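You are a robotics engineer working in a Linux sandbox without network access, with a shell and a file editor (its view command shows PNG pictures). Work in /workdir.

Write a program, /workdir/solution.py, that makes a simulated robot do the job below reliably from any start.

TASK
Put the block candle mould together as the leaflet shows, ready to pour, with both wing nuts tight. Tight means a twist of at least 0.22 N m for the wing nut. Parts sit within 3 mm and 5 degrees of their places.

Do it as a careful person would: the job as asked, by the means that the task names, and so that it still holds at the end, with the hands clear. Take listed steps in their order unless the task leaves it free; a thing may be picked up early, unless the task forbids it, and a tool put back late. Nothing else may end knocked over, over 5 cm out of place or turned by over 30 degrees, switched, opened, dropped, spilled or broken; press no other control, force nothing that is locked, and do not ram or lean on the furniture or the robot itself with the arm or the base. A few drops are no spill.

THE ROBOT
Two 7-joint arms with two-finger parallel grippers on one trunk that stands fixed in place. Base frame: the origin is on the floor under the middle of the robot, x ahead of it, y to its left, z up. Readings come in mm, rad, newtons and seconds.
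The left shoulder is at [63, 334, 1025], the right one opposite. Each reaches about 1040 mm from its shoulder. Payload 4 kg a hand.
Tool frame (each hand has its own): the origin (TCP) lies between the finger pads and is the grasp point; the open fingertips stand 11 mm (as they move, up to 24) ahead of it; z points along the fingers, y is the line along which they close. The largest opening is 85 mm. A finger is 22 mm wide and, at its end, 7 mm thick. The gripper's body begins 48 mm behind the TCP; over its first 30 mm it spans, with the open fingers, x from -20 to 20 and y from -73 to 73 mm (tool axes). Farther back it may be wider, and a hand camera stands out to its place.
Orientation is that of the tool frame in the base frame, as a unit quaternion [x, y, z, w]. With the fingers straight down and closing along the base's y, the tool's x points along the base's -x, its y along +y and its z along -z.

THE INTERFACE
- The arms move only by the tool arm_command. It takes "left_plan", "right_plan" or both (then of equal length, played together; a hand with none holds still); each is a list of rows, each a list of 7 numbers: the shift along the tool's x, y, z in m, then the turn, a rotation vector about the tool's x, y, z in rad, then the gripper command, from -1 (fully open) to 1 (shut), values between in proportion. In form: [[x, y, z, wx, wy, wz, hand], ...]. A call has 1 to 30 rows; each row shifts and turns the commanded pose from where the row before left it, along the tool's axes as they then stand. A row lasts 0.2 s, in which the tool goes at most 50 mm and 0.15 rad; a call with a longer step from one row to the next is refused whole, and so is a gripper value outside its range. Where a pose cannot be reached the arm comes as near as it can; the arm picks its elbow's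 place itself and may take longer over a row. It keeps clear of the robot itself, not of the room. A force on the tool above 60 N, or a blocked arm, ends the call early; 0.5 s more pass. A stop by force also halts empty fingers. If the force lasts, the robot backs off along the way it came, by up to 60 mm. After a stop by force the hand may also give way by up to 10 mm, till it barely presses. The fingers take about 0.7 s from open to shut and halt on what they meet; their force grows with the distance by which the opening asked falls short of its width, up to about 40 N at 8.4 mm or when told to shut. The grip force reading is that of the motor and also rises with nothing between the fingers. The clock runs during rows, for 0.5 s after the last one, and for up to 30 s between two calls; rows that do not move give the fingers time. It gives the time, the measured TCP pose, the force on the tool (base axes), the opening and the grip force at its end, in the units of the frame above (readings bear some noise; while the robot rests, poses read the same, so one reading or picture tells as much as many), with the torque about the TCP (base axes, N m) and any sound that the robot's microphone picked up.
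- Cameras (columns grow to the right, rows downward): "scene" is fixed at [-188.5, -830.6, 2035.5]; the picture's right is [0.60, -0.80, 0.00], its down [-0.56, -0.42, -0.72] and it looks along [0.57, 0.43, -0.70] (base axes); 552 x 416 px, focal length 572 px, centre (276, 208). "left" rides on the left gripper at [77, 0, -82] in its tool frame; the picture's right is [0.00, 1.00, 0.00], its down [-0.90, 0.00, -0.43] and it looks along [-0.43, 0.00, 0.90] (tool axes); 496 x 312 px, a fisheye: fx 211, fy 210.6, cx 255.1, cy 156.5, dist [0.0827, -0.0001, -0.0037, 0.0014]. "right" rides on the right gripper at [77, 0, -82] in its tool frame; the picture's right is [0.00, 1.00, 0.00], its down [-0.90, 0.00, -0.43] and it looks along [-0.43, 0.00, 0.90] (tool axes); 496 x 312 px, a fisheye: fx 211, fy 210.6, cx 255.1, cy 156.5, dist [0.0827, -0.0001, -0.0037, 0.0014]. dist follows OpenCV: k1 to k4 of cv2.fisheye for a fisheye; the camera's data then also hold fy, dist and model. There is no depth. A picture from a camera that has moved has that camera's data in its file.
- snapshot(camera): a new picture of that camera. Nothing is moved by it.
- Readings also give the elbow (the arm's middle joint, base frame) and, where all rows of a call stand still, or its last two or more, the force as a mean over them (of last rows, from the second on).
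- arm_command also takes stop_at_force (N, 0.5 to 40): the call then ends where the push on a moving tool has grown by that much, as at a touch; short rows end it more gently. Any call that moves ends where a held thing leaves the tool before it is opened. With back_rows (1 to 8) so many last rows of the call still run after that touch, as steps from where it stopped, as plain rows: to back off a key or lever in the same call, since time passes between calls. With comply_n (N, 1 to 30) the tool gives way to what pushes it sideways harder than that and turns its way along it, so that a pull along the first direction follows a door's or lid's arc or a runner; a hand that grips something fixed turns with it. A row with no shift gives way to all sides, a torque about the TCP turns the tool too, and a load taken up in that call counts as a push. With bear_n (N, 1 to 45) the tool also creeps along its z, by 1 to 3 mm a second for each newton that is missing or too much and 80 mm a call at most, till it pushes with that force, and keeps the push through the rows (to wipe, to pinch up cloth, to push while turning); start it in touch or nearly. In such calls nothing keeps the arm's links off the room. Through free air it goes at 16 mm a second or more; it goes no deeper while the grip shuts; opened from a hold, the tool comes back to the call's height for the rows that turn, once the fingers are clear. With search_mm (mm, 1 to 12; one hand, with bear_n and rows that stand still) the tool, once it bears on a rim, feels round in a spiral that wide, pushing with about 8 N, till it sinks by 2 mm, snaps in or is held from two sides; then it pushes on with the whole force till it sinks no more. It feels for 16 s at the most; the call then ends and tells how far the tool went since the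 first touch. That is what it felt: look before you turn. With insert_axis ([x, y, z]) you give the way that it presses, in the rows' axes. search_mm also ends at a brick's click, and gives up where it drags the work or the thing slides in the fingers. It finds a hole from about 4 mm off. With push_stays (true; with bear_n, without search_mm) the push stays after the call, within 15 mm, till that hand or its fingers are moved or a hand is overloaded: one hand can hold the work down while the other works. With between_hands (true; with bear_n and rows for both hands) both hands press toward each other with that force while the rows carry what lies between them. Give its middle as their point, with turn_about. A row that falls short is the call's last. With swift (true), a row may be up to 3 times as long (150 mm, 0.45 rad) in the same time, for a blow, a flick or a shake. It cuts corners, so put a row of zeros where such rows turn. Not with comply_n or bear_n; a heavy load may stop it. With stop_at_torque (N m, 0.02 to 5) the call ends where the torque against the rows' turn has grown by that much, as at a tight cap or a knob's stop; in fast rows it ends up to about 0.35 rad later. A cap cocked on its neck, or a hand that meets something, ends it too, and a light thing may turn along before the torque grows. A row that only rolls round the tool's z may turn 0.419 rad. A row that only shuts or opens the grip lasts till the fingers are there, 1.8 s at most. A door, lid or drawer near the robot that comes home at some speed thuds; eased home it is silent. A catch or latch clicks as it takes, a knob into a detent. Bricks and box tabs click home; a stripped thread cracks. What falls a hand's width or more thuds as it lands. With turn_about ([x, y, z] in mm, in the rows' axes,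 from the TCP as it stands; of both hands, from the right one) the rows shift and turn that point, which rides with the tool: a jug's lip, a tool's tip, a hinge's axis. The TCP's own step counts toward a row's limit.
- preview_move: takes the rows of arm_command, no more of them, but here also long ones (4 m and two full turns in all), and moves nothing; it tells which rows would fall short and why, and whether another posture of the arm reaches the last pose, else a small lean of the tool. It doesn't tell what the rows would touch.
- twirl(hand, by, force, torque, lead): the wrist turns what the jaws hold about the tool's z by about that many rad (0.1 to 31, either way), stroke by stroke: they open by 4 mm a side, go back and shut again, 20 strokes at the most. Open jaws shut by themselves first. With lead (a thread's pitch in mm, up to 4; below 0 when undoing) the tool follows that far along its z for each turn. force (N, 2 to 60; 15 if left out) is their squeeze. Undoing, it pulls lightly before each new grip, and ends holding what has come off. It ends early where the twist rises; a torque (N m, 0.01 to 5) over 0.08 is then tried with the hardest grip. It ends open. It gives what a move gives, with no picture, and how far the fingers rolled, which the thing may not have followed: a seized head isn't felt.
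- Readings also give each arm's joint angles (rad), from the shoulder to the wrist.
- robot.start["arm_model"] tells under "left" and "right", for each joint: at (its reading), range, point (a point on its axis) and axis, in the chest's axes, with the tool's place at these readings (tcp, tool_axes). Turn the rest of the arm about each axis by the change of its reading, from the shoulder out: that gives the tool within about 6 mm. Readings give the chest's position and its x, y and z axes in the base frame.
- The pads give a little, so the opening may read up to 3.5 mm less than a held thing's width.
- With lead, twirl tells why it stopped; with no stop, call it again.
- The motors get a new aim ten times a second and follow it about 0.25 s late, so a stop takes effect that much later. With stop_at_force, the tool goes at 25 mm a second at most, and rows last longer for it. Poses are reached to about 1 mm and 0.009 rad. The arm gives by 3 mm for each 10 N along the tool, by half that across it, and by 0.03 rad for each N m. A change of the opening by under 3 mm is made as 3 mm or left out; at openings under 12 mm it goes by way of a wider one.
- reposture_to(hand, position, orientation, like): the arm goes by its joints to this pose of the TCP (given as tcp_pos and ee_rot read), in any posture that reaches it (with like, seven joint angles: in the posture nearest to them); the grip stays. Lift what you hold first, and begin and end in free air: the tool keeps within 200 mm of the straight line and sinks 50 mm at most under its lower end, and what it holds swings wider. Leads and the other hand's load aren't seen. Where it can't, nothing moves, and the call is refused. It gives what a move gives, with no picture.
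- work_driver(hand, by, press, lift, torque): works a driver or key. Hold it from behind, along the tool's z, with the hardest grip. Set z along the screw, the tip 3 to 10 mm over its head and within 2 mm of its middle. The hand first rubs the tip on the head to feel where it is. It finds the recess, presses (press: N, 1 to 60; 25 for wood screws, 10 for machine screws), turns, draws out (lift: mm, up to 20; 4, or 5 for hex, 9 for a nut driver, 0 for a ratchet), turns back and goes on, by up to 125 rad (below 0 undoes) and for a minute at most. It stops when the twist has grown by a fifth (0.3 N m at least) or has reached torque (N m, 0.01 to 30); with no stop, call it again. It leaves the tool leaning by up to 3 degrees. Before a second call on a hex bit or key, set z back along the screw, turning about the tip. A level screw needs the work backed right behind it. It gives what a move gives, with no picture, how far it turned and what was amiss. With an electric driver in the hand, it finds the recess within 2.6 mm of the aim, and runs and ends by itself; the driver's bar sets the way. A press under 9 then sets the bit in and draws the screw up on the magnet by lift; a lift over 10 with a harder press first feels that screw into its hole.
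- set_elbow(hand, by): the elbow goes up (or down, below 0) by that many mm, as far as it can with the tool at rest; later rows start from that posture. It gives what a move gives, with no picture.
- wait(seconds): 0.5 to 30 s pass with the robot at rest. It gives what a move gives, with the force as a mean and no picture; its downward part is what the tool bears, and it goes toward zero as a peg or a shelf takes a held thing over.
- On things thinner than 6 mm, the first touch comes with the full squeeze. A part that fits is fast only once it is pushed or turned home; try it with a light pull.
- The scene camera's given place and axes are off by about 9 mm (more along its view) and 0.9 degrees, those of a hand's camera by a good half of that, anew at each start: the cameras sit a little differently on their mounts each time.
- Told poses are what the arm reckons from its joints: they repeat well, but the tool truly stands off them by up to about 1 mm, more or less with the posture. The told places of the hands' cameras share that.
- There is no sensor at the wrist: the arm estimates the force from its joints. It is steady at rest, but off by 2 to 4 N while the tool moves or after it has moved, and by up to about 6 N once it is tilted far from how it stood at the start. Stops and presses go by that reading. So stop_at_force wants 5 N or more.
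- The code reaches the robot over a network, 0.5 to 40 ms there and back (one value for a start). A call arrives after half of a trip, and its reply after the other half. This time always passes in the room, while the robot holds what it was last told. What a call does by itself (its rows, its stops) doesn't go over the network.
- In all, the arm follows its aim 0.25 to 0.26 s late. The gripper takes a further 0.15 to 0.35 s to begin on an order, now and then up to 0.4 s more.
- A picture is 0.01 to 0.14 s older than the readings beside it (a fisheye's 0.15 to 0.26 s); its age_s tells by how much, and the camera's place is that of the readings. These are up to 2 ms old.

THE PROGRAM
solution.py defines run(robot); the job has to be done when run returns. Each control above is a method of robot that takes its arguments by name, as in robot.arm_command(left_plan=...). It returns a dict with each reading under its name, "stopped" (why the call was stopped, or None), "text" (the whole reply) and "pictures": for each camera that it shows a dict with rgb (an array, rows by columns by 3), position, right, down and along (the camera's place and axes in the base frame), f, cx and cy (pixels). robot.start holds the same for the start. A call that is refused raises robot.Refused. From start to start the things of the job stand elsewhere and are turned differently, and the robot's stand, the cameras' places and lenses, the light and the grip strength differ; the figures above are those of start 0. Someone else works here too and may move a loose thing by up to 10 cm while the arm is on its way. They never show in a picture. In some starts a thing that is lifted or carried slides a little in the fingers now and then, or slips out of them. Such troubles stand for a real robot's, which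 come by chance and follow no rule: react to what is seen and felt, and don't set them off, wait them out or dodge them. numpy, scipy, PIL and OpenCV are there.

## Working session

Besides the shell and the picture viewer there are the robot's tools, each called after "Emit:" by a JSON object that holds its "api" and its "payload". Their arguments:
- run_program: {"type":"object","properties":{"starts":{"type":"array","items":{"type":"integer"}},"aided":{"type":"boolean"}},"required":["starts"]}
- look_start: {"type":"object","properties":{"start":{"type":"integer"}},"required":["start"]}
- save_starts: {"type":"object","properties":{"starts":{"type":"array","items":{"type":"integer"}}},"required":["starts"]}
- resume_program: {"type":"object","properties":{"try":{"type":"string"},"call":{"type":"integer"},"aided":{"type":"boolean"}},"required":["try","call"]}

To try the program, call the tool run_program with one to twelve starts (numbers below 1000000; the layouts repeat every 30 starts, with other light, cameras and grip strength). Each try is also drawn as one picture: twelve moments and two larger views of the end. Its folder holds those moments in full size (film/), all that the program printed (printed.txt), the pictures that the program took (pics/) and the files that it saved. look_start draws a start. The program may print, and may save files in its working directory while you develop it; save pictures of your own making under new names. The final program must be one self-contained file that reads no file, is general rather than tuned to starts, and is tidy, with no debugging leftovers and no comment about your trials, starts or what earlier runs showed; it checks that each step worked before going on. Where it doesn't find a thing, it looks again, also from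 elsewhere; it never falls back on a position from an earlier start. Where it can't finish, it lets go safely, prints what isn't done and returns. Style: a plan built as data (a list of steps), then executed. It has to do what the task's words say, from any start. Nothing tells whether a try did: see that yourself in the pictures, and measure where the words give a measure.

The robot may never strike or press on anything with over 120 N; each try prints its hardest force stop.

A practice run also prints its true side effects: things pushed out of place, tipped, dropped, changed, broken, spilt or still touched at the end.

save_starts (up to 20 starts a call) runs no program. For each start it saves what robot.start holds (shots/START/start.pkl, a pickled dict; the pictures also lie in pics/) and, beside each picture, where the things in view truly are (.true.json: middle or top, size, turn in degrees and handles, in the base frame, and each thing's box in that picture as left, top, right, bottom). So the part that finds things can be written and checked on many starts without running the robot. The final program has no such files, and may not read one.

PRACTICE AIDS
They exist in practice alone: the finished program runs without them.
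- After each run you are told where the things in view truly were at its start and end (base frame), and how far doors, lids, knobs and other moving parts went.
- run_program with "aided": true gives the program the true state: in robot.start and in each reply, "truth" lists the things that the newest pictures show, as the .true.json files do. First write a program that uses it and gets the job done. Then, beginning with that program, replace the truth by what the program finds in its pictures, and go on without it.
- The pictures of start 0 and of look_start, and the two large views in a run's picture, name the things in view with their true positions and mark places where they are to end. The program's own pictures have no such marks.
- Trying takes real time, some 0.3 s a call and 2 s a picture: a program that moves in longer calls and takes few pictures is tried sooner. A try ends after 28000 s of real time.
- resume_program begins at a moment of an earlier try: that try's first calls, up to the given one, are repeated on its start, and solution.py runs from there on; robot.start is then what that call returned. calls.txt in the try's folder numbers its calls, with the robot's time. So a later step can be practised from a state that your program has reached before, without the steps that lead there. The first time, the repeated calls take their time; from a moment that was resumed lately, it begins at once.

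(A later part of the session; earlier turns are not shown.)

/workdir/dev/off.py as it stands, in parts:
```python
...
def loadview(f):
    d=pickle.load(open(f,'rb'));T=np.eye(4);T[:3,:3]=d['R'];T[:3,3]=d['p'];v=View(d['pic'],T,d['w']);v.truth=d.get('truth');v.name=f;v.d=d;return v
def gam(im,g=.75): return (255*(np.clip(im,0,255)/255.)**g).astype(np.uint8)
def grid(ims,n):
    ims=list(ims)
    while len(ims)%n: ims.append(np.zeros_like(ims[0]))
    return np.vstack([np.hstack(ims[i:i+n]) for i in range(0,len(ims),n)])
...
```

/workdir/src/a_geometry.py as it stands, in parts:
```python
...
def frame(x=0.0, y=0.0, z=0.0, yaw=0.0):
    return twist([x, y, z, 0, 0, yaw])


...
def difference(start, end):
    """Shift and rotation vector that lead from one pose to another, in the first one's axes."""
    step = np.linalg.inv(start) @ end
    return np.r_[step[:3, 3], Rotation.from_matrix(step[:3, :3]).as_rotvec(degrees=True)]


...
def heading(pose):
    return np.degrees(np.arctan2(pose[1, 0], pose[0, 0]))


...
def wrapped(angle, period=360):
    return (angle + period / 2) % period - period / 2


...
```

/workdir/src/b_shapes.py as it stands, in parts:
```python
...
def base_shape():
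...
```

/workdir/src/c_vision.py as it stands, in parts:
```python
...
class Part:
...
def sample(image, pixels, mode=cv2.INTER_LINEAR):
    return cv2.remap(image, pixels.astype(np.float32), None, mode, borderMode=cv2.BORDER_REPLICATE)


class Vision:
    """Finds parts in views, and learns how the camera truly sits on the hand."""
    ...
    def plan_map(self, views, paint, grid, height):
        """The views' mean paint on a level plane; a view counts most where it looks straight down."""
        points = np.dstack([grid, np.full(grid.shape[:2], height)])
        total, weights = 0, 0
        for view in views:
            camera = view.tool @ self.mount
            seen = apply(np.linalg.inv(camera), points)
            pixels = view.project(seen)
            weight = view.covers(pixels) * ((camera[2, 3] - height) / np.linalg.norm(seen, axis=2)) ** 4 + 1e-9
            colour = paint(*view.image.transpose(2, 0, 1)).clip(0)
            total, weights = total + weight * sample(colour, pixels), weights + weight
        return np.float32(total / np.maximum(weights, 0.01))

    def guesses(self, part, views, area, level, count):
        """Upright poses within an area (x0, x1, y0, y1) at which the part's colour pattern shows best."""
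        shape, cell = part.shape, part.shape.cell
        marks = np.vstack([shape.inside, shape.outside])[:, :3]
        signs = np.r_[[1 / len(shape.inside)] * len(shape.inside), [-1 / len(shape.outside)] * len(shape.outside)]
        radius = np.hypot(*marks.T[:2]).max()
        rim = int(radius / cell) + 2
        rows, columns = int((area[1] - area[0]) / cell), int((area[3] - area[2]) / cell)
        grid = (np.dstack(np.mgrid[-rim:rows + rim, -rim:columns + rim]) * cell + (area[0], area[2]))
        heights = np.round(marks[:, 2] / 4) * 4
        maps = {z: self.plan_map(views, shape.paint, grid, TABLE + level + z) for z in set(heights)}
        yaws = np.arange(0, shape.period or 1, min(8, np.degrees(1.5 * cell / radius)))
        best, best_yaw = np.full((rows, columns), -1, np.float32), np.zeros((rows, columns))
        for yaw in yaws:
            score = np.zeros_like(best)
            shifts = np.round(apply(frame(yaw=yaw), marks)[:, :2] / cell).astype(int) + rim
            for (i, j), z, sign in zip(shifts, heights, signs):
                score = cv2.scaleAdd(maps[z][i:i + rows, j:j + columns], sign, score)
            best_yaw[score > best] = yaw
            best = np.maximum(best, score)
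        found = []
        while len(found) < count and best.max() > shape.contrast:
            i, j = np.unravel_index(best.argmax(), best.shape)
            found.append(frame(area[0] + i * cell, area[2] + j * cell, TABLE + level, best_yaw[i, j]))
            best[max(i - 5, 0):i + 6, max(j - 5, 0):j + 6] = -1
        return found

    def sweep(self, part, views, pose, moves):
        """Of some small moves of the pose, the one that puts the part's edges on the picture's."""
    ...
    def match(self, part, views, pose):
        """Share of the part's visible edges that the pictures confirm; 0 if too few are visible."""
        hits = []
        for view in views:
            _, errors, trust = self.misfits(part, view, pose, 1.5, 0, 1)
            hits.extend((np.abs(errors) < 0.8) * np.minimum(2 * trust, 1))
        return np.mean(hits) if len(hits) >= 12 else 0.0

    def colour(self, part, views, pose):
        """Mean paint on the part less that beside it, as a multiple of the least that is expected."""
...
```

```bash
cd /workdir && ls runs/ runs/017_start100 && cat dev/e14.py dev/lib0.py && python3 -c "
import sys;sys.path.insert(0,'dev')
from off import *
v=loadview('runs/017_start100/sv2.pkl')
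print(v.d.keys(), v.d['pic'].keys())
for t in v.truth: print(t)
ims=[gam(loadview(f'runs/017_start100/{n}.pkl').image[...,::-1]) for n in 'sv0 sv1 sv2 sv3 sv4 cal0 cal1 cal2 cal3'.split()]
cv2.imwrite('view/a.png',grid(ims,3))
"
```

```text
runs/:
003_start4
004_start4
005_start4
006_start4
007_start4
008_start4
009_start4
010_start4
011_start4
012_start4
013_start4
014_start4
015_start4
016_start4
017_start100
017_start101
017_start102
017_start103
017_start104
017_start105
017_start106
017_start107
017_start108
017_start109
017_start110
017_start111

runs/017_start100:
bridge.pkl
bridge.png
cal0.pkl
cal0.png
cal1.pkl
cal1.png
cal2.pkl
cal2.png
cal3.pkl
cal3.png
cal4.pkl
cal4.png
calls.txt
film
film.png
funnel.pkl
funnel.png
mould_half0.pkl
mould_half0.png
mould_half1.pkl
mould_half1.png
mould_seal.pkl
mould_seal.png
narrow_clamp_band.pkl
narrow_clamp_band.png
nut.pkl
nut.png
pics
pin.pkl
pin.png
printed.txt
solution.py
sv0.pkl
sv0.png
sv1.pkl
sv1.png
sv2.pkl
sv2.png
sv3.pkl
sv3.png
sv4.pkl
sv4.png
def run(robot):
    L=Arm(robot,'left');A=Arm(robot,'right')
    L.move([350,380,1200],down());A.move([A.p[0],A.p[1],1200])
    rep(L,[330,400,1200],down(180),[0,.5,0,1,0,1.6,0])
    rep(A,[450,-330,1200],down(180),[0,.5,0,1,0,1.6,0])
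    T={}
    def look(n,p,R):
        A.send(A.rows(p,R,45,.14)+[[0,0,0,0,0,0,A.g]]);A.snap(n)
        print(n,np.round(A.p-p,1),A.d['right_joint angles'])
        for t in pickle.load(open(n+'.pkl','rb'))['truth']:
            if 'yaw' in t: T[t['name']+(str(int(t['yaw']>0)) if 'half' in t['name'] else '')]=t
    R=rz(180)@ry(25)@DOWN
    for i,y in enumerate([-510,-350,-190,-30,130]): look(f'sv{i}',np.array([525,y,1145]),R)
    def at(n,name,yaw,pitch,z,dy=0):
        t=T[name];R=rz(yaw)@ry(pitch)@DOWN;look(n,np.array([*t['centre'][:2],z])+rz(yaw)@[dy,0,0],R)
    for n,z in [('mould half1',1040),('mould half0',1040),('narrow clamp band',1040),('mould seal',1075)]: at(n.replace(' ','_'),n,195,35,z,15)
    for i,(yaw,p,z,d) in enumerate([(250,15,1075,10),(215,40,1085,30),(180,25,1120,0),(145,40,1085,30),(110,15,1075,10)]): at(f'cal{i}','mould base',yaw,p,z,d)
    at('pin','wick pin',180,25,1075);at('funnel','filling funnel',180,25,1060,20);at('nut','wing nut',180,25,1000,15);at('bridge','mould bridge',180,25,1000,15)
import numpy as np, pickle, cv2
from scipy.spatial.transform import Rotation as Rot
DOWN=np.array([[-1.,0,0],[0,1,0],[0,0,-1]])
CAMP=np.array([77.,0,-82])
def rz(d): return Rot.from_euler('z',d,degrees=True).as_matrix()
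def ry(d): return Rot.from_euler('y',d,degrees=True).as_matrix()
def rx(d): return Rot.from_euler('x',d,degrees=True).as_matrix()
def down(yaw=0,pitch=0,roll=0): return rz(yaw)@ry(-pitch)@rx(roll)@DOWN
class Arm:
    def __init__(s,robot,side):
        s.r=robot;s.side=side;s.g=-1.;s.take(robot.start);s.n=0
        w=robot.start[side+'_grip_width']
        if w<84: s.g=1. if robot.start[side+'_grasp_force']>5 else 1-2*w/85
    def take(s,d):
        s.d=d;s.p=np.array(d[s.side+'_tcp_pos'],float);s.R=Rot.from_quat(d[s.side+'_ee_rot']).as_matrix()
        s.f=np.array(d[s.side+'_force']);s.w=d[s.side+'_grip_width'];s.t=np.array(d[s.side+'_ft_torque'])
    def rows(s,p,R,step=40,turn=.12,p0=None,R0=None):
        p0=s.p if p0 is None else p0; R0=s.R if R0 is None else R0
        p=np.array(p,float);rv=Rot.from_matrix(R0.T@R).as_rotvec()
        n=int(max(1,np.ceil(np.linalg.norm(p-p0)/step),np.ceil(np.linalg.norm(rv)/turn)))
        out=[]
        for i in range(n):
            Ri=R0@Rot.from_rotvec(rv*i/n).as_matrix()
            out.append([*(Ri.T@(p-p0)/n/1000),*(rv/n),s.g])
        return [[float(v) for v in r] for r in out]
    def send(s,rows,**kw):
        for i in range(0,len(rows),30):
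            d=s.r.arm_command(**{s.side+'_plan':rows[i:i+30]},**kw);s.take(d)
            if d['stopped']: print('STOP',d['stopped']);break
        return d
    def move(s,p,R=None,step=40,turn=.12,**kw):
        R=s.R if R is None else R
        d=s.send(s.rows(p,R,step,turn),**kw)
        print(s.side,'move',np.round(p,1),'err',np.round(s.p-p,1),np.round(np.degrees(Rot.from_matrix(s.R@R.T).as_rotvec()),2),'f',s.f,'w',s.w,'t',d['clock'],list(d.get('pictures',{})))
        return d
    def grip(s,w,n=1):
        s.g=float(np.clip(1-2*w/85,-1,1));d=s.send([[0,0,0,0,0,0,s.g]]*n)
        print('grip',w,'->',s.w,d[s.side+'_grasp_force'],s.f);return d
    def snap(s,name):
        d=s.r.snapshot(camera=s.side);pic=d['pictures'][s.side]
        pickle.dump(dict(pic=pic,p=s.p,R=s.R,w=s.w,truth=d.get('truth'),side=s.side),open(name+'.pkl','wb'))
        cv2.imwrite(name+'.png',pic['rgb'][...,::-1]);return pic
    def campose(s,target,dist,R,up=12):
        a=np.radians(25.5-up);al=R@np.array([-np.sin(a),0,np.cos(a)])
        return np.array(target)-al*dist-R@CAMP
def truth(d):
    t=d['truth']
    return t['things'] if isinstance(t,dict) else t
def Tm(p=(0,0,0),R=np.eye(3)):
    M=np.eye(4);M[:3,:3]=R;M[:3,3]=p;return M
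def tip(w): return 11+np.sqrt(57.5**2-(w/2-5.7)**2)-44
def rep(a,p,R,like):
    d=a.r.reposture_to(hand=a.side,position=[float(v) for v in p],orientation=Rot.from_matrix(R).as_quat().tolist(),like=like);a.take(d)
def go(a,M,dz=0,**kw): return a.move(M[:3,3]+[0,0,dz],M[:3,:3],**kw)
def front(p): return rz(270)@ry(p)@DOWN
def shot(a,n): a.r.wait(seconds=.5);a.snap(n)
def show(d,names):
    for t in d.get('truth') or []:
        if any(n in t['name'] for n in names): print('   TRUE',t['name'],t['centre'],t['yaw'],t['tilt'],t['foot_top_z'])
def fine(a,M,dz=0,tol=.35):
    go(a,M,dz)
    for i in range(6):
        e=M[:3,3]+[0,0,dz]-a.p;r=Rot.from_matrix(a.R.T@M[:3,:3]).as_rotvec()
        if np.linalg.norm(e[:2])<tol and np.linalg.norm(r)<.005: break
        a.send([[*(a.R.T@e/1000*.7),*(r*.7),a.g],[0,0,0,0,0,0,a.g]])
    print('  fine',i,np.round(e,2))
def lower(a,dist,f=6,step=2,**kw):
    n=int(np.ceil(dist/step));p0=a.p
    d=a.send([[*(a.R.T@[0,0,-dist/n/1000]),0,0,0,a.g]]*n,stop_at_force=f,**kw)
    print('  lower',dist,'went',np.round(a.p-p0,1),'f',a.f,a.t);return d
def pose(x,y,z,yaw): return Tm((x,y,z),rz(yaw))
def ring_grasp(w,p,y0,z0=1.5):
    R=front(p);return Tm(np.array([0,y0,z0])-R@[-11,0,tip(w)],R)
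BASE=pose(617.6,-214.2,900,-74.3)
def pick(A,M,w,op,sq,name,up=1090):
    A.g=1-2*op/85
    A.move([*A.p[:2],max(A.p[2],up)]);A.move([*M[:2,3],up],M[:3,:3]);fine(A,M,35);shot(A,name+'_pre');go(A,M,0,step=10);A.grip(sq);go(A,M,30,step=10);shot(A,name+'_held');A.move([*A.p[:2],up])
def probe(a,n,step=1.,fmax=20):
    out=[];f0=a.f[2]
    for i in range(n):
        a.send([[*(a.R.T@[0,0,-step/1000]),0,0,0,a.g]]+[[0,0,0,0,0,0,a.g]]*2)
        out.append(f'{a.p[2]-900:.1f}:{a.f[2]-f0:.1f}')
        if a.f[2]-f0>fmax: break
    print('  probe',' '.join(out),'f',a.f, [l for l in a.d['text'].split('\n') if 'sound' in l or 'hear' in l])
def tr(robot,names): show(robot.snapshot(camera='right'),names)
def side(p): return rz(0)@ry(p)@DOWN
def near(robot,name,xy):
    c=[t for t in robot.snapshot(camera='right')['truth'] if name in t['name'] and 'yaw' in t]
    return min(c,key=lambda t:np.hypot(t['centre'][0]-xy[0],t['centre'][1]-xy[1]))
def tpick(A,name,P,G,w,op,sq,tag,up=1090,off=0):
    A.g=1-2*op/85
    M=P@G;A.move([*A.p[:2],max(A.p[2],up)]);A.move([*M[:2,3],up],M[:3,:3]);fine(A,M,35)
    c=(P@[off,0,0,1])[:2];t=near(A.r,name,c)
    if np.hypot(*(np.array(t['centre'][:2])-c))>3:
        yaw=t['yaw']-(180 if t['yaw']>0 else 0);print('MOVED',t)
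        P=pose(*t['centre'][:2],P[2,3],yaw)@Tm((-off,0,0));M=P@G;A.move([*A.p[:2],up]);A.move([*M[:2,3],up],M[:3,:3]);fine(A,M,35)
    shot(A,tag+'_pre');go(A,M,0,step=10);A.grip(sq);go(A,M,30,step=10);shot(A,tag+'_held');A.move([*A.p[:2],up])
def roll(a,ang,dz=0,step=.4,**kw):
    n=int(np.ceil(abs(ang)/step));return a.send([[0,0,dz/n/1000,0,0,ang/n,a.g]]*n,**kw)
def st(a,tag=''):
    print(tag,'p',np.round(a.p,1),'f',a.f,'T',a.t,'w',a.w,'j7',a.d['right_joint angles'][6],'t',a.d['clock'],[l for l in a.d['text'].split('\n') if 'sound' in l or 'hear' in l])
dict_keys(['pic', 'p', 'R', 'w', 'truth', 'side']) dict_keys(['position', 'right', 'down', 'along', 'f', 'cx', 'cy', 'fy', 'dist', 'model', 'age_s', 'rgb'])
{'name': 'mould base', 'centre': [627.0, -198.0, 967.0], 'size': [170.0, 110.0, 133.0], 'yaw': -89.0, 'tilt': 0, 'foot_top_z': [900.0, 1033.0]}
{'name': 'mould seal', 'centre': [684.0, -16.0, 906.0], 'size': [64.0, 54.0, 12.0], 'yaw': -81.0, 'tilt': 0, 'foot_top_z': [900.0, 912.0]}
{'name': 'mould half', 'centre': [685.0, 82.0, 945.0], 'size': [28.0, 47.0, 90.0], 'yaw': -91.0, 'tilt': 0, 'foot_top_z': [900.0, 990.0]}
{'name': 'mould half', 'centre': [662.0, 142.0, 945.0], 'size': [28.0, 47.0, 90.0], 'yaw': 77.0, 'tilt': 0, 'foot_top_z': [900.0, 990.0]}
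{'name': 'wide clamp band', 'centre': [567.0, -15.0, 907.0], 'size': [62.0, 52.0, 14.0], 'yaw': -78.0, 'tilt': 0, 'foot_top_z': [900.0, 914.0]}
{'name': 'narrow clamp band', 'centre': [549.0, 115.0, 907.0], 'size': [56.0, 46.0, 14.0], 'yaw': -100.0, 'tilt': 0, 'foot_top_z': [900.0, 914.0]}
{'name': 'mould bridge', 'centre': [591.0, -403.0, 921.0], 'size': [144.0, 24.0, 10.0], 'yaw': -92.0, 'tilt': 0, 'foot_top_z': [916.0, 926.0]}
{'name': 'wick pin', 'centre': [732.0, -358.0, 968.0], 'size': [11.0, 11.0, 113.0], 'yaw': -92.0, 'tilt': 1, 'foot_top_z': [912.0, 1025.0]}
{'name': 'filling funnel', 'centre': [730.0, -447.0, 963.0], 'size': [44.0, 44.0, 67.0], 'yaw': -92.0, 'tilt': 0, 'foot_top_z': [930.0, 997.0]}
{'name': 'wing nut', 'centre': [657.0, -360.0, 918.0], 'size': [36.0, 14.0, 21.0], 'yaw': -100.0, 'tilt': 0, 'foot_top_z': [908.0, 929.0]}
{'name': 'wing nut', 'centre': [655.0, -450.0, 918.0], 'size': [36.0, 14.0, 21.0], 'yaw': -84.0, 'tilt': 0, 'foot_top_z': [908.0, 929.0]}
{'name': 'fittings rack', 'centre': [661.0, -405.0, 922.0], 'size': [200.0, 200.0, 44.0], 'yaw': -92.0, 'tilt': 0, 'foot_top_z': [900.0, 944.0]}
{'name': 'top black chest drawer', 'centre': [649.0, -190.0, 765.0], 'handles': [[476.0, 73.0, 786.0], [476.0, -454.0, 786.0]], 'moves': 'slides', 'axis': [-1.0, 0.0, 0.0], 'now': 0.0, 'shut_open': [0.0, 353.0]}
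{'name': 'leaflet', 'centre': [833.0, 26.0, 1033.0], 'size': [420.0, 193.0, 265.0], 'yaw': -89.0, 'tilt': 0, 'foot_top_z': [900.0, 1165.0]}
```

View /workdir/view/a.png

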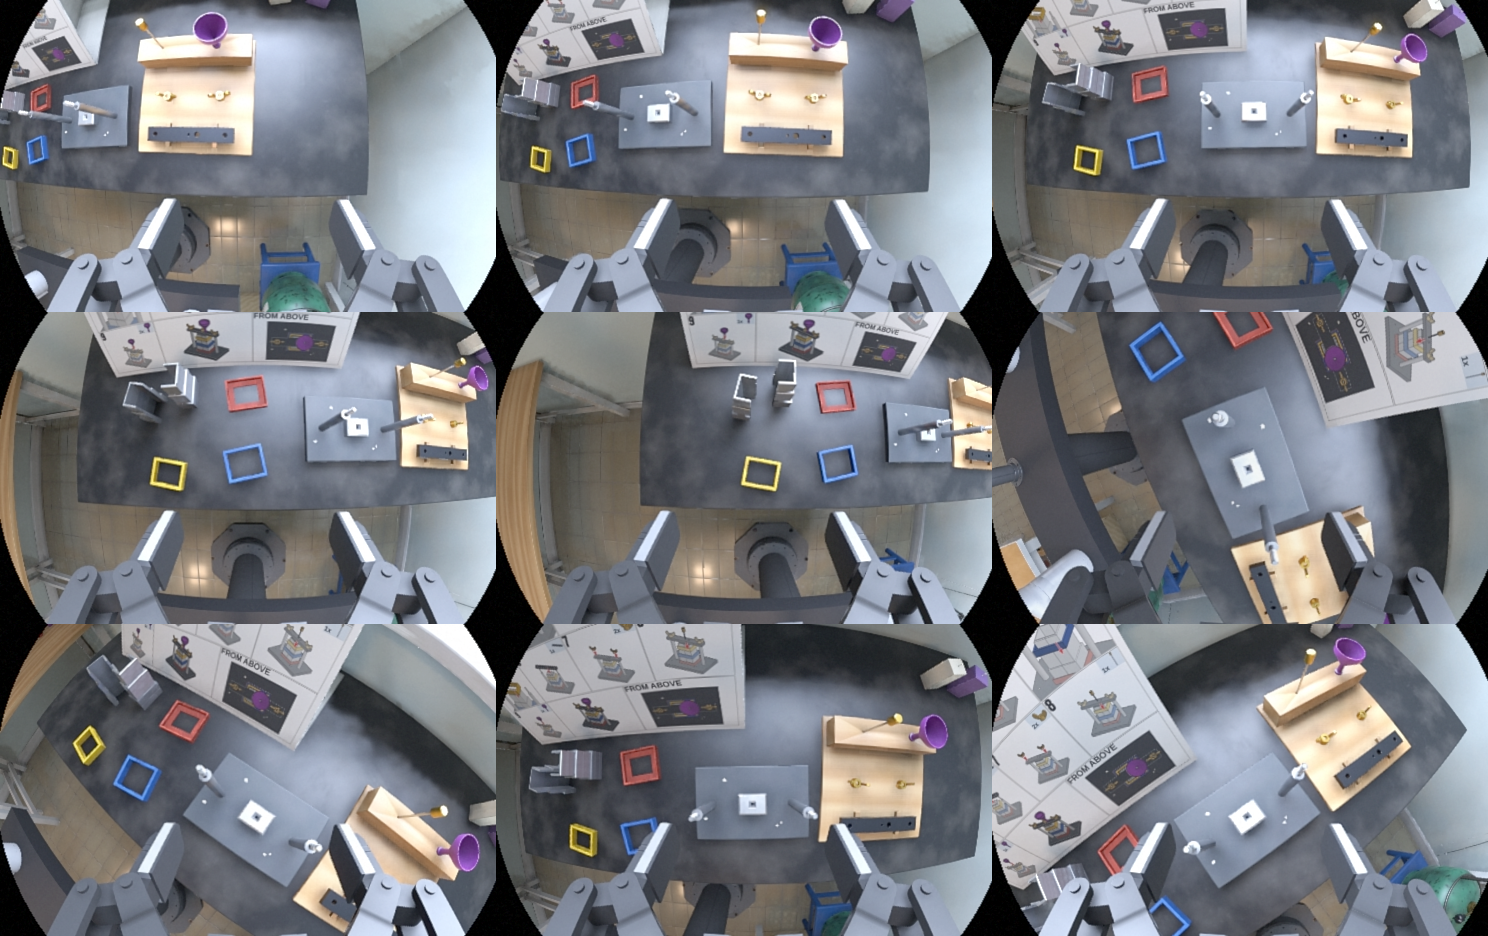

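```bash
cd /workdir && python3 -c "
import sys;sys.path.insert(0,'dev')
from off import *
ims=[loadview(f'runs/017_start{s}/sv2.pkl').image[:210,20:480,::-1].astype(np.uint8) for s in range(100,112)]
cv2.imwrite('view/a.png',grid(ims,3))
"
```

```text
(no output)
```

View /workdir/view/a.png

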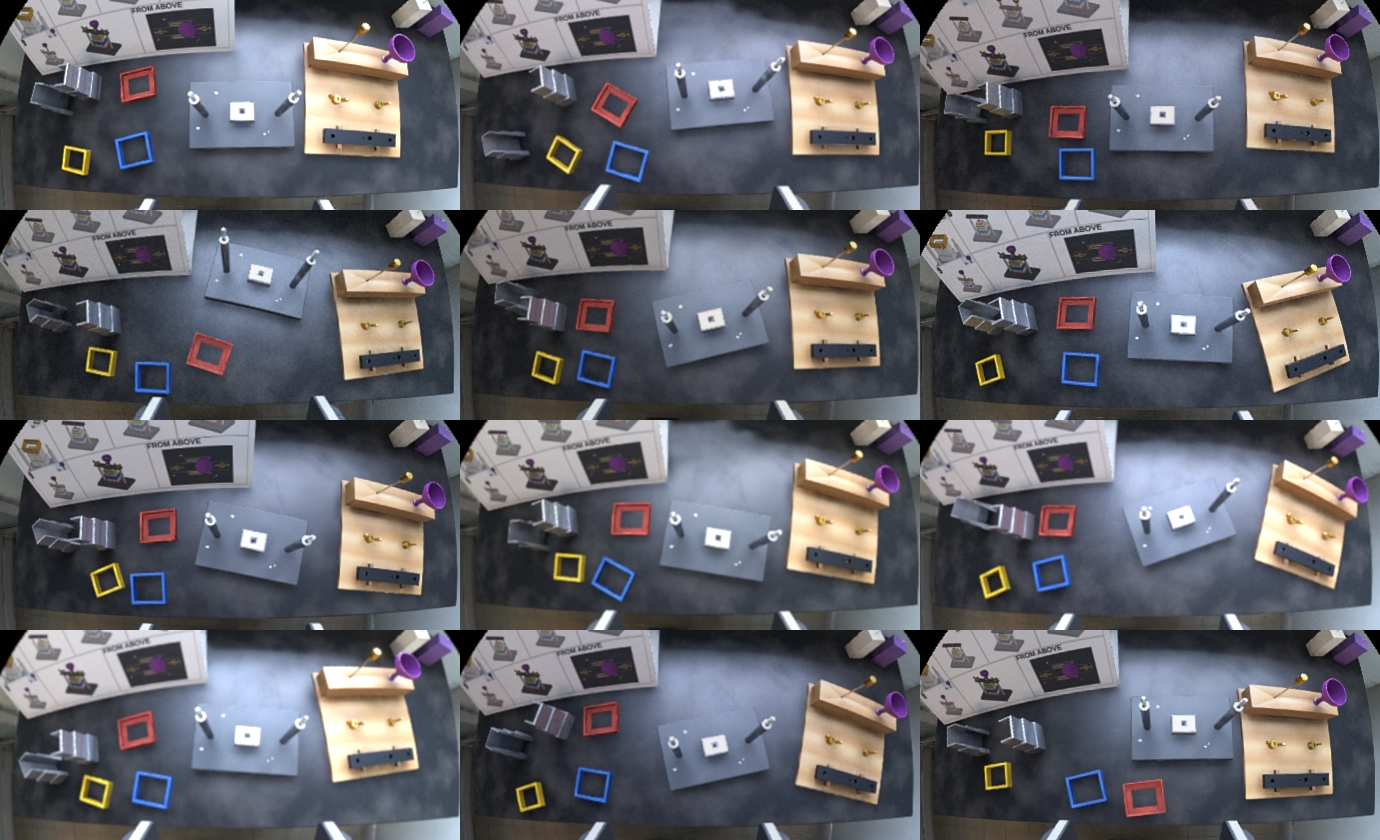

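```bash
cd /workdir && cat >> dev/off.py <<'EOF'

def tpose(t):
    n=t['name'];P=frame(t['centre'][0],t['centre'][1],t['foot_top_z'][0],t['yaw'])
    if 'half' in n: P=P@frame(-14.25)
    if 'leaflet' in n: P=P@frame(0,-96)
    return P
def truths(views):
    T={}
    for v in views:
        for t in v.truth:
            if 'yaw' not in t: continue
            L=T.setdefault(t['name'],[])
            if not any(np.hypot(*(np.array(t['centre'][:2])-u['centre'][:2]))<15 for u in L): L.append(t)
    return T
def err(part,pose,T,name):
    ds=[difference(tpose(t),pose) for t in T[name]];d=min(ds,key=lambda d:np.hypot(*d[:2]))
    if part.shape.period: 
        t=T[name][int(np.argmin([np.hypot(*d[:2]) for d in ds]))];a=wrapped(heading(pose)-t['yaw'],part.shape.period)
    else: a=0
    return np.r_[d[:3],a]
EOF
cat > dev/t1.py <<'EOF'
import sys,time;sys.path.insert(0,'/workdir/dev')
from off import *
STAND=(10,10,0.01,0.01,0.01,10)
def nudges(reach,step,turn,tstep):
    r=np.arange(-reach,reach+.01,step);a=np.arange(-turn,turn+.01,tstep)
    return [(x,y,0,0,0,t) for x in r for y in r for t in a]
mounts={}
for s in range(100,112):
    t0=time.time()
    sv=[loadview(f'runs/017_start{s}/sv{i}.pkl') for i in range(5)];cal=[loadview(f'runs/017_start{s}/cal{i}.pkl') for i in range(5)]
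    T=truths(sv);base=Part('base',base_shape());V=Vision([base])
    g=V.guesses(base,sv,(480,860,-420,60),0,3)
    print(s,[ (np.round(err(base,p,T,'mould base'),1),round(V.colour(base,sv[1:4],p),1)) for p in g],round(time.time()-t0,1))
    p=g[0]
    p=V.sweep(base,[cal[2]],p,nudges(9,1.5,6,2));print('  sweep',err(base,p,T,'mould base'),V.match(base,[cal[2]],p))
    p=V.fit(base,cal,p,STAND,spans=(8,6,4,3,2,1.5,1.5),calibrate=True)
    print('  cal',err(base,p,T,'mould base'),difference(CAMERA,V.mount),[round(V.match(base,[c],p),2) for c in cal+sv],round(time.time()-t0,1))
    mounts[s]=(V.mount,p)
pickle.dump(mounts,open('dev/mounts.pkl','wb'))
EOF
python3 dev/t1.py
```

```text
100 [(array([-81.8, 211.5,   0. , -87.2]), np.float32(1.2)), (array([-240.8,  212.7,    0. ,  -89.1]), np.float32(0.2)), (array([-90.8, 211.6,   0. ,  87.9]), np.float32(1.2))] 0.5
  sweep [-82.27 220.45   0.   -87.15] 0.31880978
  cal [-80.44 222.76   0.   -86.16] [ 1.78 -0.6   2.38 -0.02 -0.58  0.65] [np.float32(0.31), np.float32(0.31), np.float32(0.35), np.float32(0.24), np.float32(0.18), np.float32(0.32), np.float32(0.23), np.float32(0.2), np.float32(0.37), np.float32(0.41)] 0.7
101 [(array([-252.3,  206. ,    0. ,   85.9]), np.float32(-0.1)), (array([2.8, 7.2, 0. , 0.2]), np.float32(1.6)), (array([-242.1,  203.4,    0. ,   75.2]), np.float32(0.1))] 0.4
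  sweep [-242.73  214.34    0.     81.92] 0.27499154
  cal [-246.19  216.43    0.     79.91] [-3.27 -0.32 -0.13  0.13 -0.47 -0.06] [0.0, np.float32(0.34), np.float32(0.32), np.float32(0.26), np.float32(0.18), 0.0, np.float32(0.31), np.float32(0.26), np.float32(0.29), np.float32(0.17)] 0.6
102 [(array([ 4.1, -3.4,  0. ,  1.4]), np.float32(1.7)), (array([-244.1,  205.3,    0. ,  -87.1]), np.float32(0.2)), (array([-230.6,  204. ,    0. ,   78.4]), np.float32(0.2))] 0.4
  sweep [ 4.1  -4.93  0.   -0.57] 0.70956284
  cal [ 0.23 -0.63 -0.   -0.27] [-2.01 -1.22 -0.71  0.62 -0.36  0.51] [np.float32(0.75), np.float32(0.72), np.float32(0.83), np.float32(0.74), np.float32(0.76), np.float32(0.54), np.float32(0.52), np.float32(0.71), np.float32(0.49), np.float32(0.5)] 0.6
103 [(array([-301. ,   63.4,    0. ,  -71.2]), np.float32(0.1)), (array([-291.9,   64. ,    0. ,  -80. ]), np.float32(0.2)), (array([-283.1,   66. ,    0. ,  -89.6]), np.float32(0.1))] 0.4
  sweep [-308.59   67.17    0.    -77.23] 0.2860445
  cal [-300.83   71.05    0.    -76.52] [-1.25 -4.07  6.28  0.05  0.36 -0.08] [0.0, np.float32(0.34), np.float32(0.36), np.float32(0.28), np.float32(0.24), 0.0, np.float32(0.23), np.float32(0.23), np.float32(0.39), np.float32(0.31)] 0.6
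104 [(array([-193.7,  268.8,    0. ,   71.1]), np.float32(0.1)), (array([-0.4,  8.9,  0. , -0.1]), np.float32(1.6)), (array([-51.1, 233.3,   0. ,  81.8]), np.float32(-0.1))] 0.4
  sweep [-205.14  263.25    0.     65.09] 0.25035915
  cal [-205.12  263.42    0.     60.82] [ 0.73 -6.32  4.6  -0.21 -0.28  0.46] [0.0, np.float32(0.34), np.float32(0.32), np.float32(0.28), np.float32(0.45), 0.0, np.float32(0.36), np.float32(0.28), np.float32(0.22), np.float32(0.2)] 0.6
105 [(array([-2. ,  0.9,  0. , -0.4]), np.float32(1.7)), (array([-137.4,  205.6,    0. ,   88.1]), np.float32(0.2)), (array([-128.5,  206.1,    0. ,  -85.1]), np.float32(0.2))] 0.4
  sweep [-0.56 -0.62  0.   -0.41] 0.6729878
  cal [ 0.51  1.58 -0.    0.74] [ 0.53 -3.02  3.51 -0.13  0.11 -0.33] [np.float32(0.78), np.float32(0.74), np.float32(0.85), np.float32(0.57), np.float32(0.75), np.float32(0.87), np.float32(0.49), np.float32(0.48), np.float32(0.38), np.float32(0.47)] 0.7
106 [(array([-2.1, -4.5,  0. ,  0.9]), np.float32(2.0)), (array([-236.5,  109.7,    0. ,    8.6]), np.float32(0.2)), (array([-306.2,  156.3,    0. ,  -78. ]), np.float32(0.0))] 0.4
  sweep [-2.1  -4.54  0.    0.89] 0.81340414
  cal [ 0.56  0.48 -0.    0.66] [ 2.41 -6.11 -2.34 -0.35  0.17 -0.15] [np.float32(0.79), np.float32(0.77), np.float32(0.88), np.float32(0.65), np.float32(0.74), np.float32(0.76), np.float32(0.77), np.float32(0.73), np.float32(0.48), np.float32(0.53)] 0.7
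107 [(array([ 2.3,  4.9,  0. , -0.2]), np.float32(1.8)), (array([-298.7,  179. ,    0. ,  -79.1]), np.float32(0.2)), (array([-142.6,  209.8,    0. ,  -79.1]), np.float32(-0.2))] 0.4
  sweep [ 0.76  4.92  0.   -0.19] 0.6476194
  cal [ 0.76 -0.02 -0.    0.68] [-0.56  1.2   0.54 -0.52 -0.13 -0.52] [np.float32(0.66), np.float32(0.66), np.float32(0.77), np.float32(0.7), np.float32(0.8), np.float32(0.29), np.float32(0.77), np.float32(0.67), np.float32(0.45), np.float32(0.33)] 0.7
108 [(array([-205.3,  266.9,    0. ,   72.9]), np.float32(0.1)), (array([-57.3, 217.5,   0. ,  76.8]), np.float32(0.1)), (array([-197.8,  261.1,    0. ,   64.2]), np.float32(0.3))] 0.6
  sweep [-200.56  266.99    0.     76.92] 0.30750164
  cal [-200.84  268.34   -0.     73.88] [-0.81 -0.82 -2.31 -0.03 -0.24  0.2 ] [0.0, np.float32(0.23), np.float32(0.28), np.float32(0.2), np.float32(0.11), 0.0, np.float32(0.24), np.float32(0.22), np.float32(0.19), np.float32(0.15)] 0.8
109 [(array([-265. ,  184. ,    0. ,  -84.1]), np.float32(0.1)), (array([-115.6,  197.4,    0. ,   89.1]), np.float32(-0.1)), (array([-106.5,  196.6,    0. ,   81.4]), np.float32(0.0))] 0.5
  sweep [-273.    174.08    0.    -78.08] 0.23499052
  cal [-274.75  175.87   -0.    -76.61] [ 7.36  0.94 -8.68  0.15 -0.26 -0.01] [0.0, np.float32(0.29), np.float32(0.22), np.float32(0.23), np.float32(0.36), 0.0, np.float32(0.28), np.float32(0.18), np.float32(0.06), np.float32(0.17)] 0.7
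110 [(array([-219.9,  269.9,    0. ,   82.8]), np.float32(0.5)), (array([-211.5,  266.4,    0. ,   74. ]), np.float32(0.3)), (array([-6.2,  1.9,  0. , -1. ]), np.float32(1.6))] 0.5
  sweep [-219.38  262.26    0.     86.77] 0.24703977
  cal [-217.84  251.25   -0.    -86.43] [ 1.03  3.94 -1.31  0.08  0.08 -0.01] [0.0, np.float32(0.35), np.float32(0.25), np.float32(0.33), 0.0, 0.0, np.float32(0.36), np.float32(0.33), np.float32(0.17), np.float32(0.16)] 0.7
111 [(array([-4.5,  2.6,  0. ,  1.4]), np.float32(1.8)), (array([-281.8,  185.9,    0. ,  -89.1]), np.float32(0.2)), (array([-133.3,  186.4,    0. ,   86. ]), np.float32(-0.2))] 0.4
  sweep [-4.49  4.08  0.   -0.64] 0.7086386
  cal [-0.49  0.7  -0.    0.26] [ 4.26  1.79 -3.09 -0.05  0.07  0.08] [np.float32(0.72), np.float32(0.7), np.float32(0.87), np.float32(0.65), np.float32(0.75), np.float32(0.51), np.float32(0.78), np.float32(0.67), np.float32(0.78), np.float32(0.7)] 0.7
```

```bash
cd /workdir && python3 - <<'EOF'
import re
p='src/c_vision.py';s=open(p).read()
s=s.replace("""** 4 + 1e-9
            colour = paint(*view.image.transpose(2, 0, 1)).clip(0)
            total, weights = total + weight * sample(colour, pixels), weights + weight
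        return np.float32(total / np.maximum(weights, 0.01))""","""** 4
            colour = paint(*view.image.transpose(2, 0, 1)).clip(0)
            total, weights = total + weight * sample(colour, pixels), weights + weight
        return np.float32(total / np.where(weights > 0.01, weights, np.nan))""")
s=s.replace("best = np.maximum(best, score)","best = np.fmax(best, score)")
open(p,'w').write(s)
EOF
sed -i 's/round(V.match(base,\[c\],p),2)/round(float(V.match(base,[c],p)),2)/; s/round(V.colour(base,sv\[1:4\],p),1)/round(float(V.colour(base,sv[1:4],p)),1)/' dev/t1.py; python3 dev/t1.py
```

```text
100 [(array([ 1.5, -0. ,  0. , -0.6]), 1.7), (array([220.9, 104.2,   0. ,   7.1]), 1.2), (array([220.6,  92.2,   0. ,  -6.3]), 1.0)] 0.5
  sweep [-0.   -0.01  0.   -0.57] 0.7228379
  cal [0.79 0.33 0.   0.2 ] [-0.65 -3.42  0.26 -0.45  0.15 -0.26] [0.79, 0.72, 0.79, 0.73, 0.8, 0.83, 0.52, 0.78, 0.8, 0.57] 0.8
101 [(array([2.8, 7.2, 0. , 0.2]), 1.6), (array([185.7,  -2.9,   0. , -86.4]), 1.1), (array([153. ,   2. ,   0. ,  59.9]), 1.0)] 0.5
  sweep [-0.22  5.74  0.    0.21] 0.7017719
  cal [ 0.37  0.68 -0.    1.13] [ 1.6   4.76  3.36 -0.04 -0.29 -1.03] [0.66, 0.64, 0.78, 0.64, 0.65, 0.24, 0.34, 0.72, 0.42, 0.4] 0.9
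102 [(array([ 4.1, -3.4,  0. ,  1.4]), 1.7)] 0.4
  sweep [ 4.1  -4.93  0.   -0.57] 0.70956284
  cal [ 0.23 -0.63 -0.   -0.27] [-2.01 -1.22 -0.71  0.62 -0.36  0.51] [0.75, 0.72, 0.83, 0.74, 0.76, 0.54, 0.52, 0.71, 0.49, 0.5] 1.0
103 [(array([ 3.1, -0.3,  0. , -0. ]), 1.1)] 0.4
  sweep [-1.35  4.2   0.   -0.04] 0.47405773
  cal [-0.03 -0.09 -0.    0.45] [-2.05  3.67 -9.01  0.02  0.2  -0.11] [0.72, 0.68, 0.76, 0.57, 0.69, 0.25, 0.74, 0.61, 0.27, 0.41] 0.8
104 [(array([-0.4,  8.9,  0. , -0.1]), 1.6)] 0.4
  sweep [-1.87  7.35  0.   -0.1 ] 0.665699
  cal [-0.2   0.62 -0.    0.07] [ 2.25  1.87  4.23 -0.69  0.15 -0.55] [0.75, 0.77, 0.62, 0.69, 0.78, 0.75, 0.76, 0.75, 0.42, 0.65] 0.9
105 [(array([-2. ,  0.9,  0. , -0.4]), 1.7)] 0.6
  sweep [-0.56 -0.62  0.   -0.41] 0.6729878
  cal [ 0.51  1.58 -0.    0.74] [ 0.53 -3.02  3.51 -0.13  0.11 -0.33] [0.78, 0.74, 0.85, 0.57, 0.75, 0.87, 0.49, 0.48, 0.38, 0.47] 1.1
106 [(array([-2.1, -4.5,  0. ,  0.9]), 2.0), (array([164.6, 127.5,   0. , -84.8]), 1.1)] 0.5
  sweep [-2.1  -4.54  0.    0.89] 0.81340414
  cal [ 0.56  0.48 -0.    0.66] [ 2.41 -6.11 -2.34 -0.35  0.17 -0.15] [0.79, 0.77, 0.88, 0.65, 0.74, 0.76, 0.77, 0.73, 0.48, 0.53] 0.9
107 [(array([ 2.3,  4.9,  0. , -0.2]), 1.8)] 0.5
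  sweep [ 0.76  4.92  0.   -0.19] 0.6476194
  cal [ 0.76 -0.02 -0.    0.68] [-0.56  1.2   0.54 -0.52 -0.13 -0.52] [0.66, 0.66, 0.77, 0.7, 0.8, 0.29, 0.77, 0.67, 0.45, 0.33] 1.0
108 [(array([-2.5, -1.2,  0. ,  0.7]), 1.0)] 0.4
  sweep [-5.58  1.72  0.    0.67] 0.6186448
  cal [-0.15  0.73 -0.    0.61] [ 2.04 -0.87 -8.02 -0.04  0.66 -0.17] [0.76, 0.72, 0.86, 0.72, 0.73, 0.77, 0.73, 0.67, 0.71, 0.45] 0.6
109 [(array([0.2, 4. , 0. , 0.6]), 1.5), (array([185.5,  63.6,   0. , -70.6]), 0.9), (array([161.7,  60.4,   0. ,  85.2]), 1.0)] 0.4
  sweep [-1.26  2.51  0.    0.59] 0.5564671
  cal [-0.79  0.53 -0.    0.28] [-0.52  3.06  6.15  0.28 -0.11 -0.2 ] [0.67, 0.72, 0.8, 0.68, 0.73, 0.77, 0.66, 0.5, 0.74, 0.61] 0.6
110 [(array([-6.2,  1.9,  0. , -1. ]), 1.6)] 0.4
  sweep [-7.72  1.98  0.   -1.02] 0.65474117
  cal [-0.58 -1.   -0.   -0.07] [ 5.38  1.72 -5.22  0.21  0.55 -0.33] [0.71, 0.73, 0.81, 0.48, 0.73, 0.75, 0.82, 0.66, 0.29, 0.34] 0.6
111 [(array([-4.5,  2.6,  0. ,  1.4]), 1.8)] 0.4
  sweep [-4.49  4.08  0.   -0.64] 0.7086386
  cal [-0.49  0.7  -0.    0.26] [ 4.26  1.79 -3.09 -0.05  0.07  0.08] [0.72, 0.7, 0.87, 0.65, 0.75, 0.51, 0.78, 0.67, 0.78, 0.7] 0.6
```

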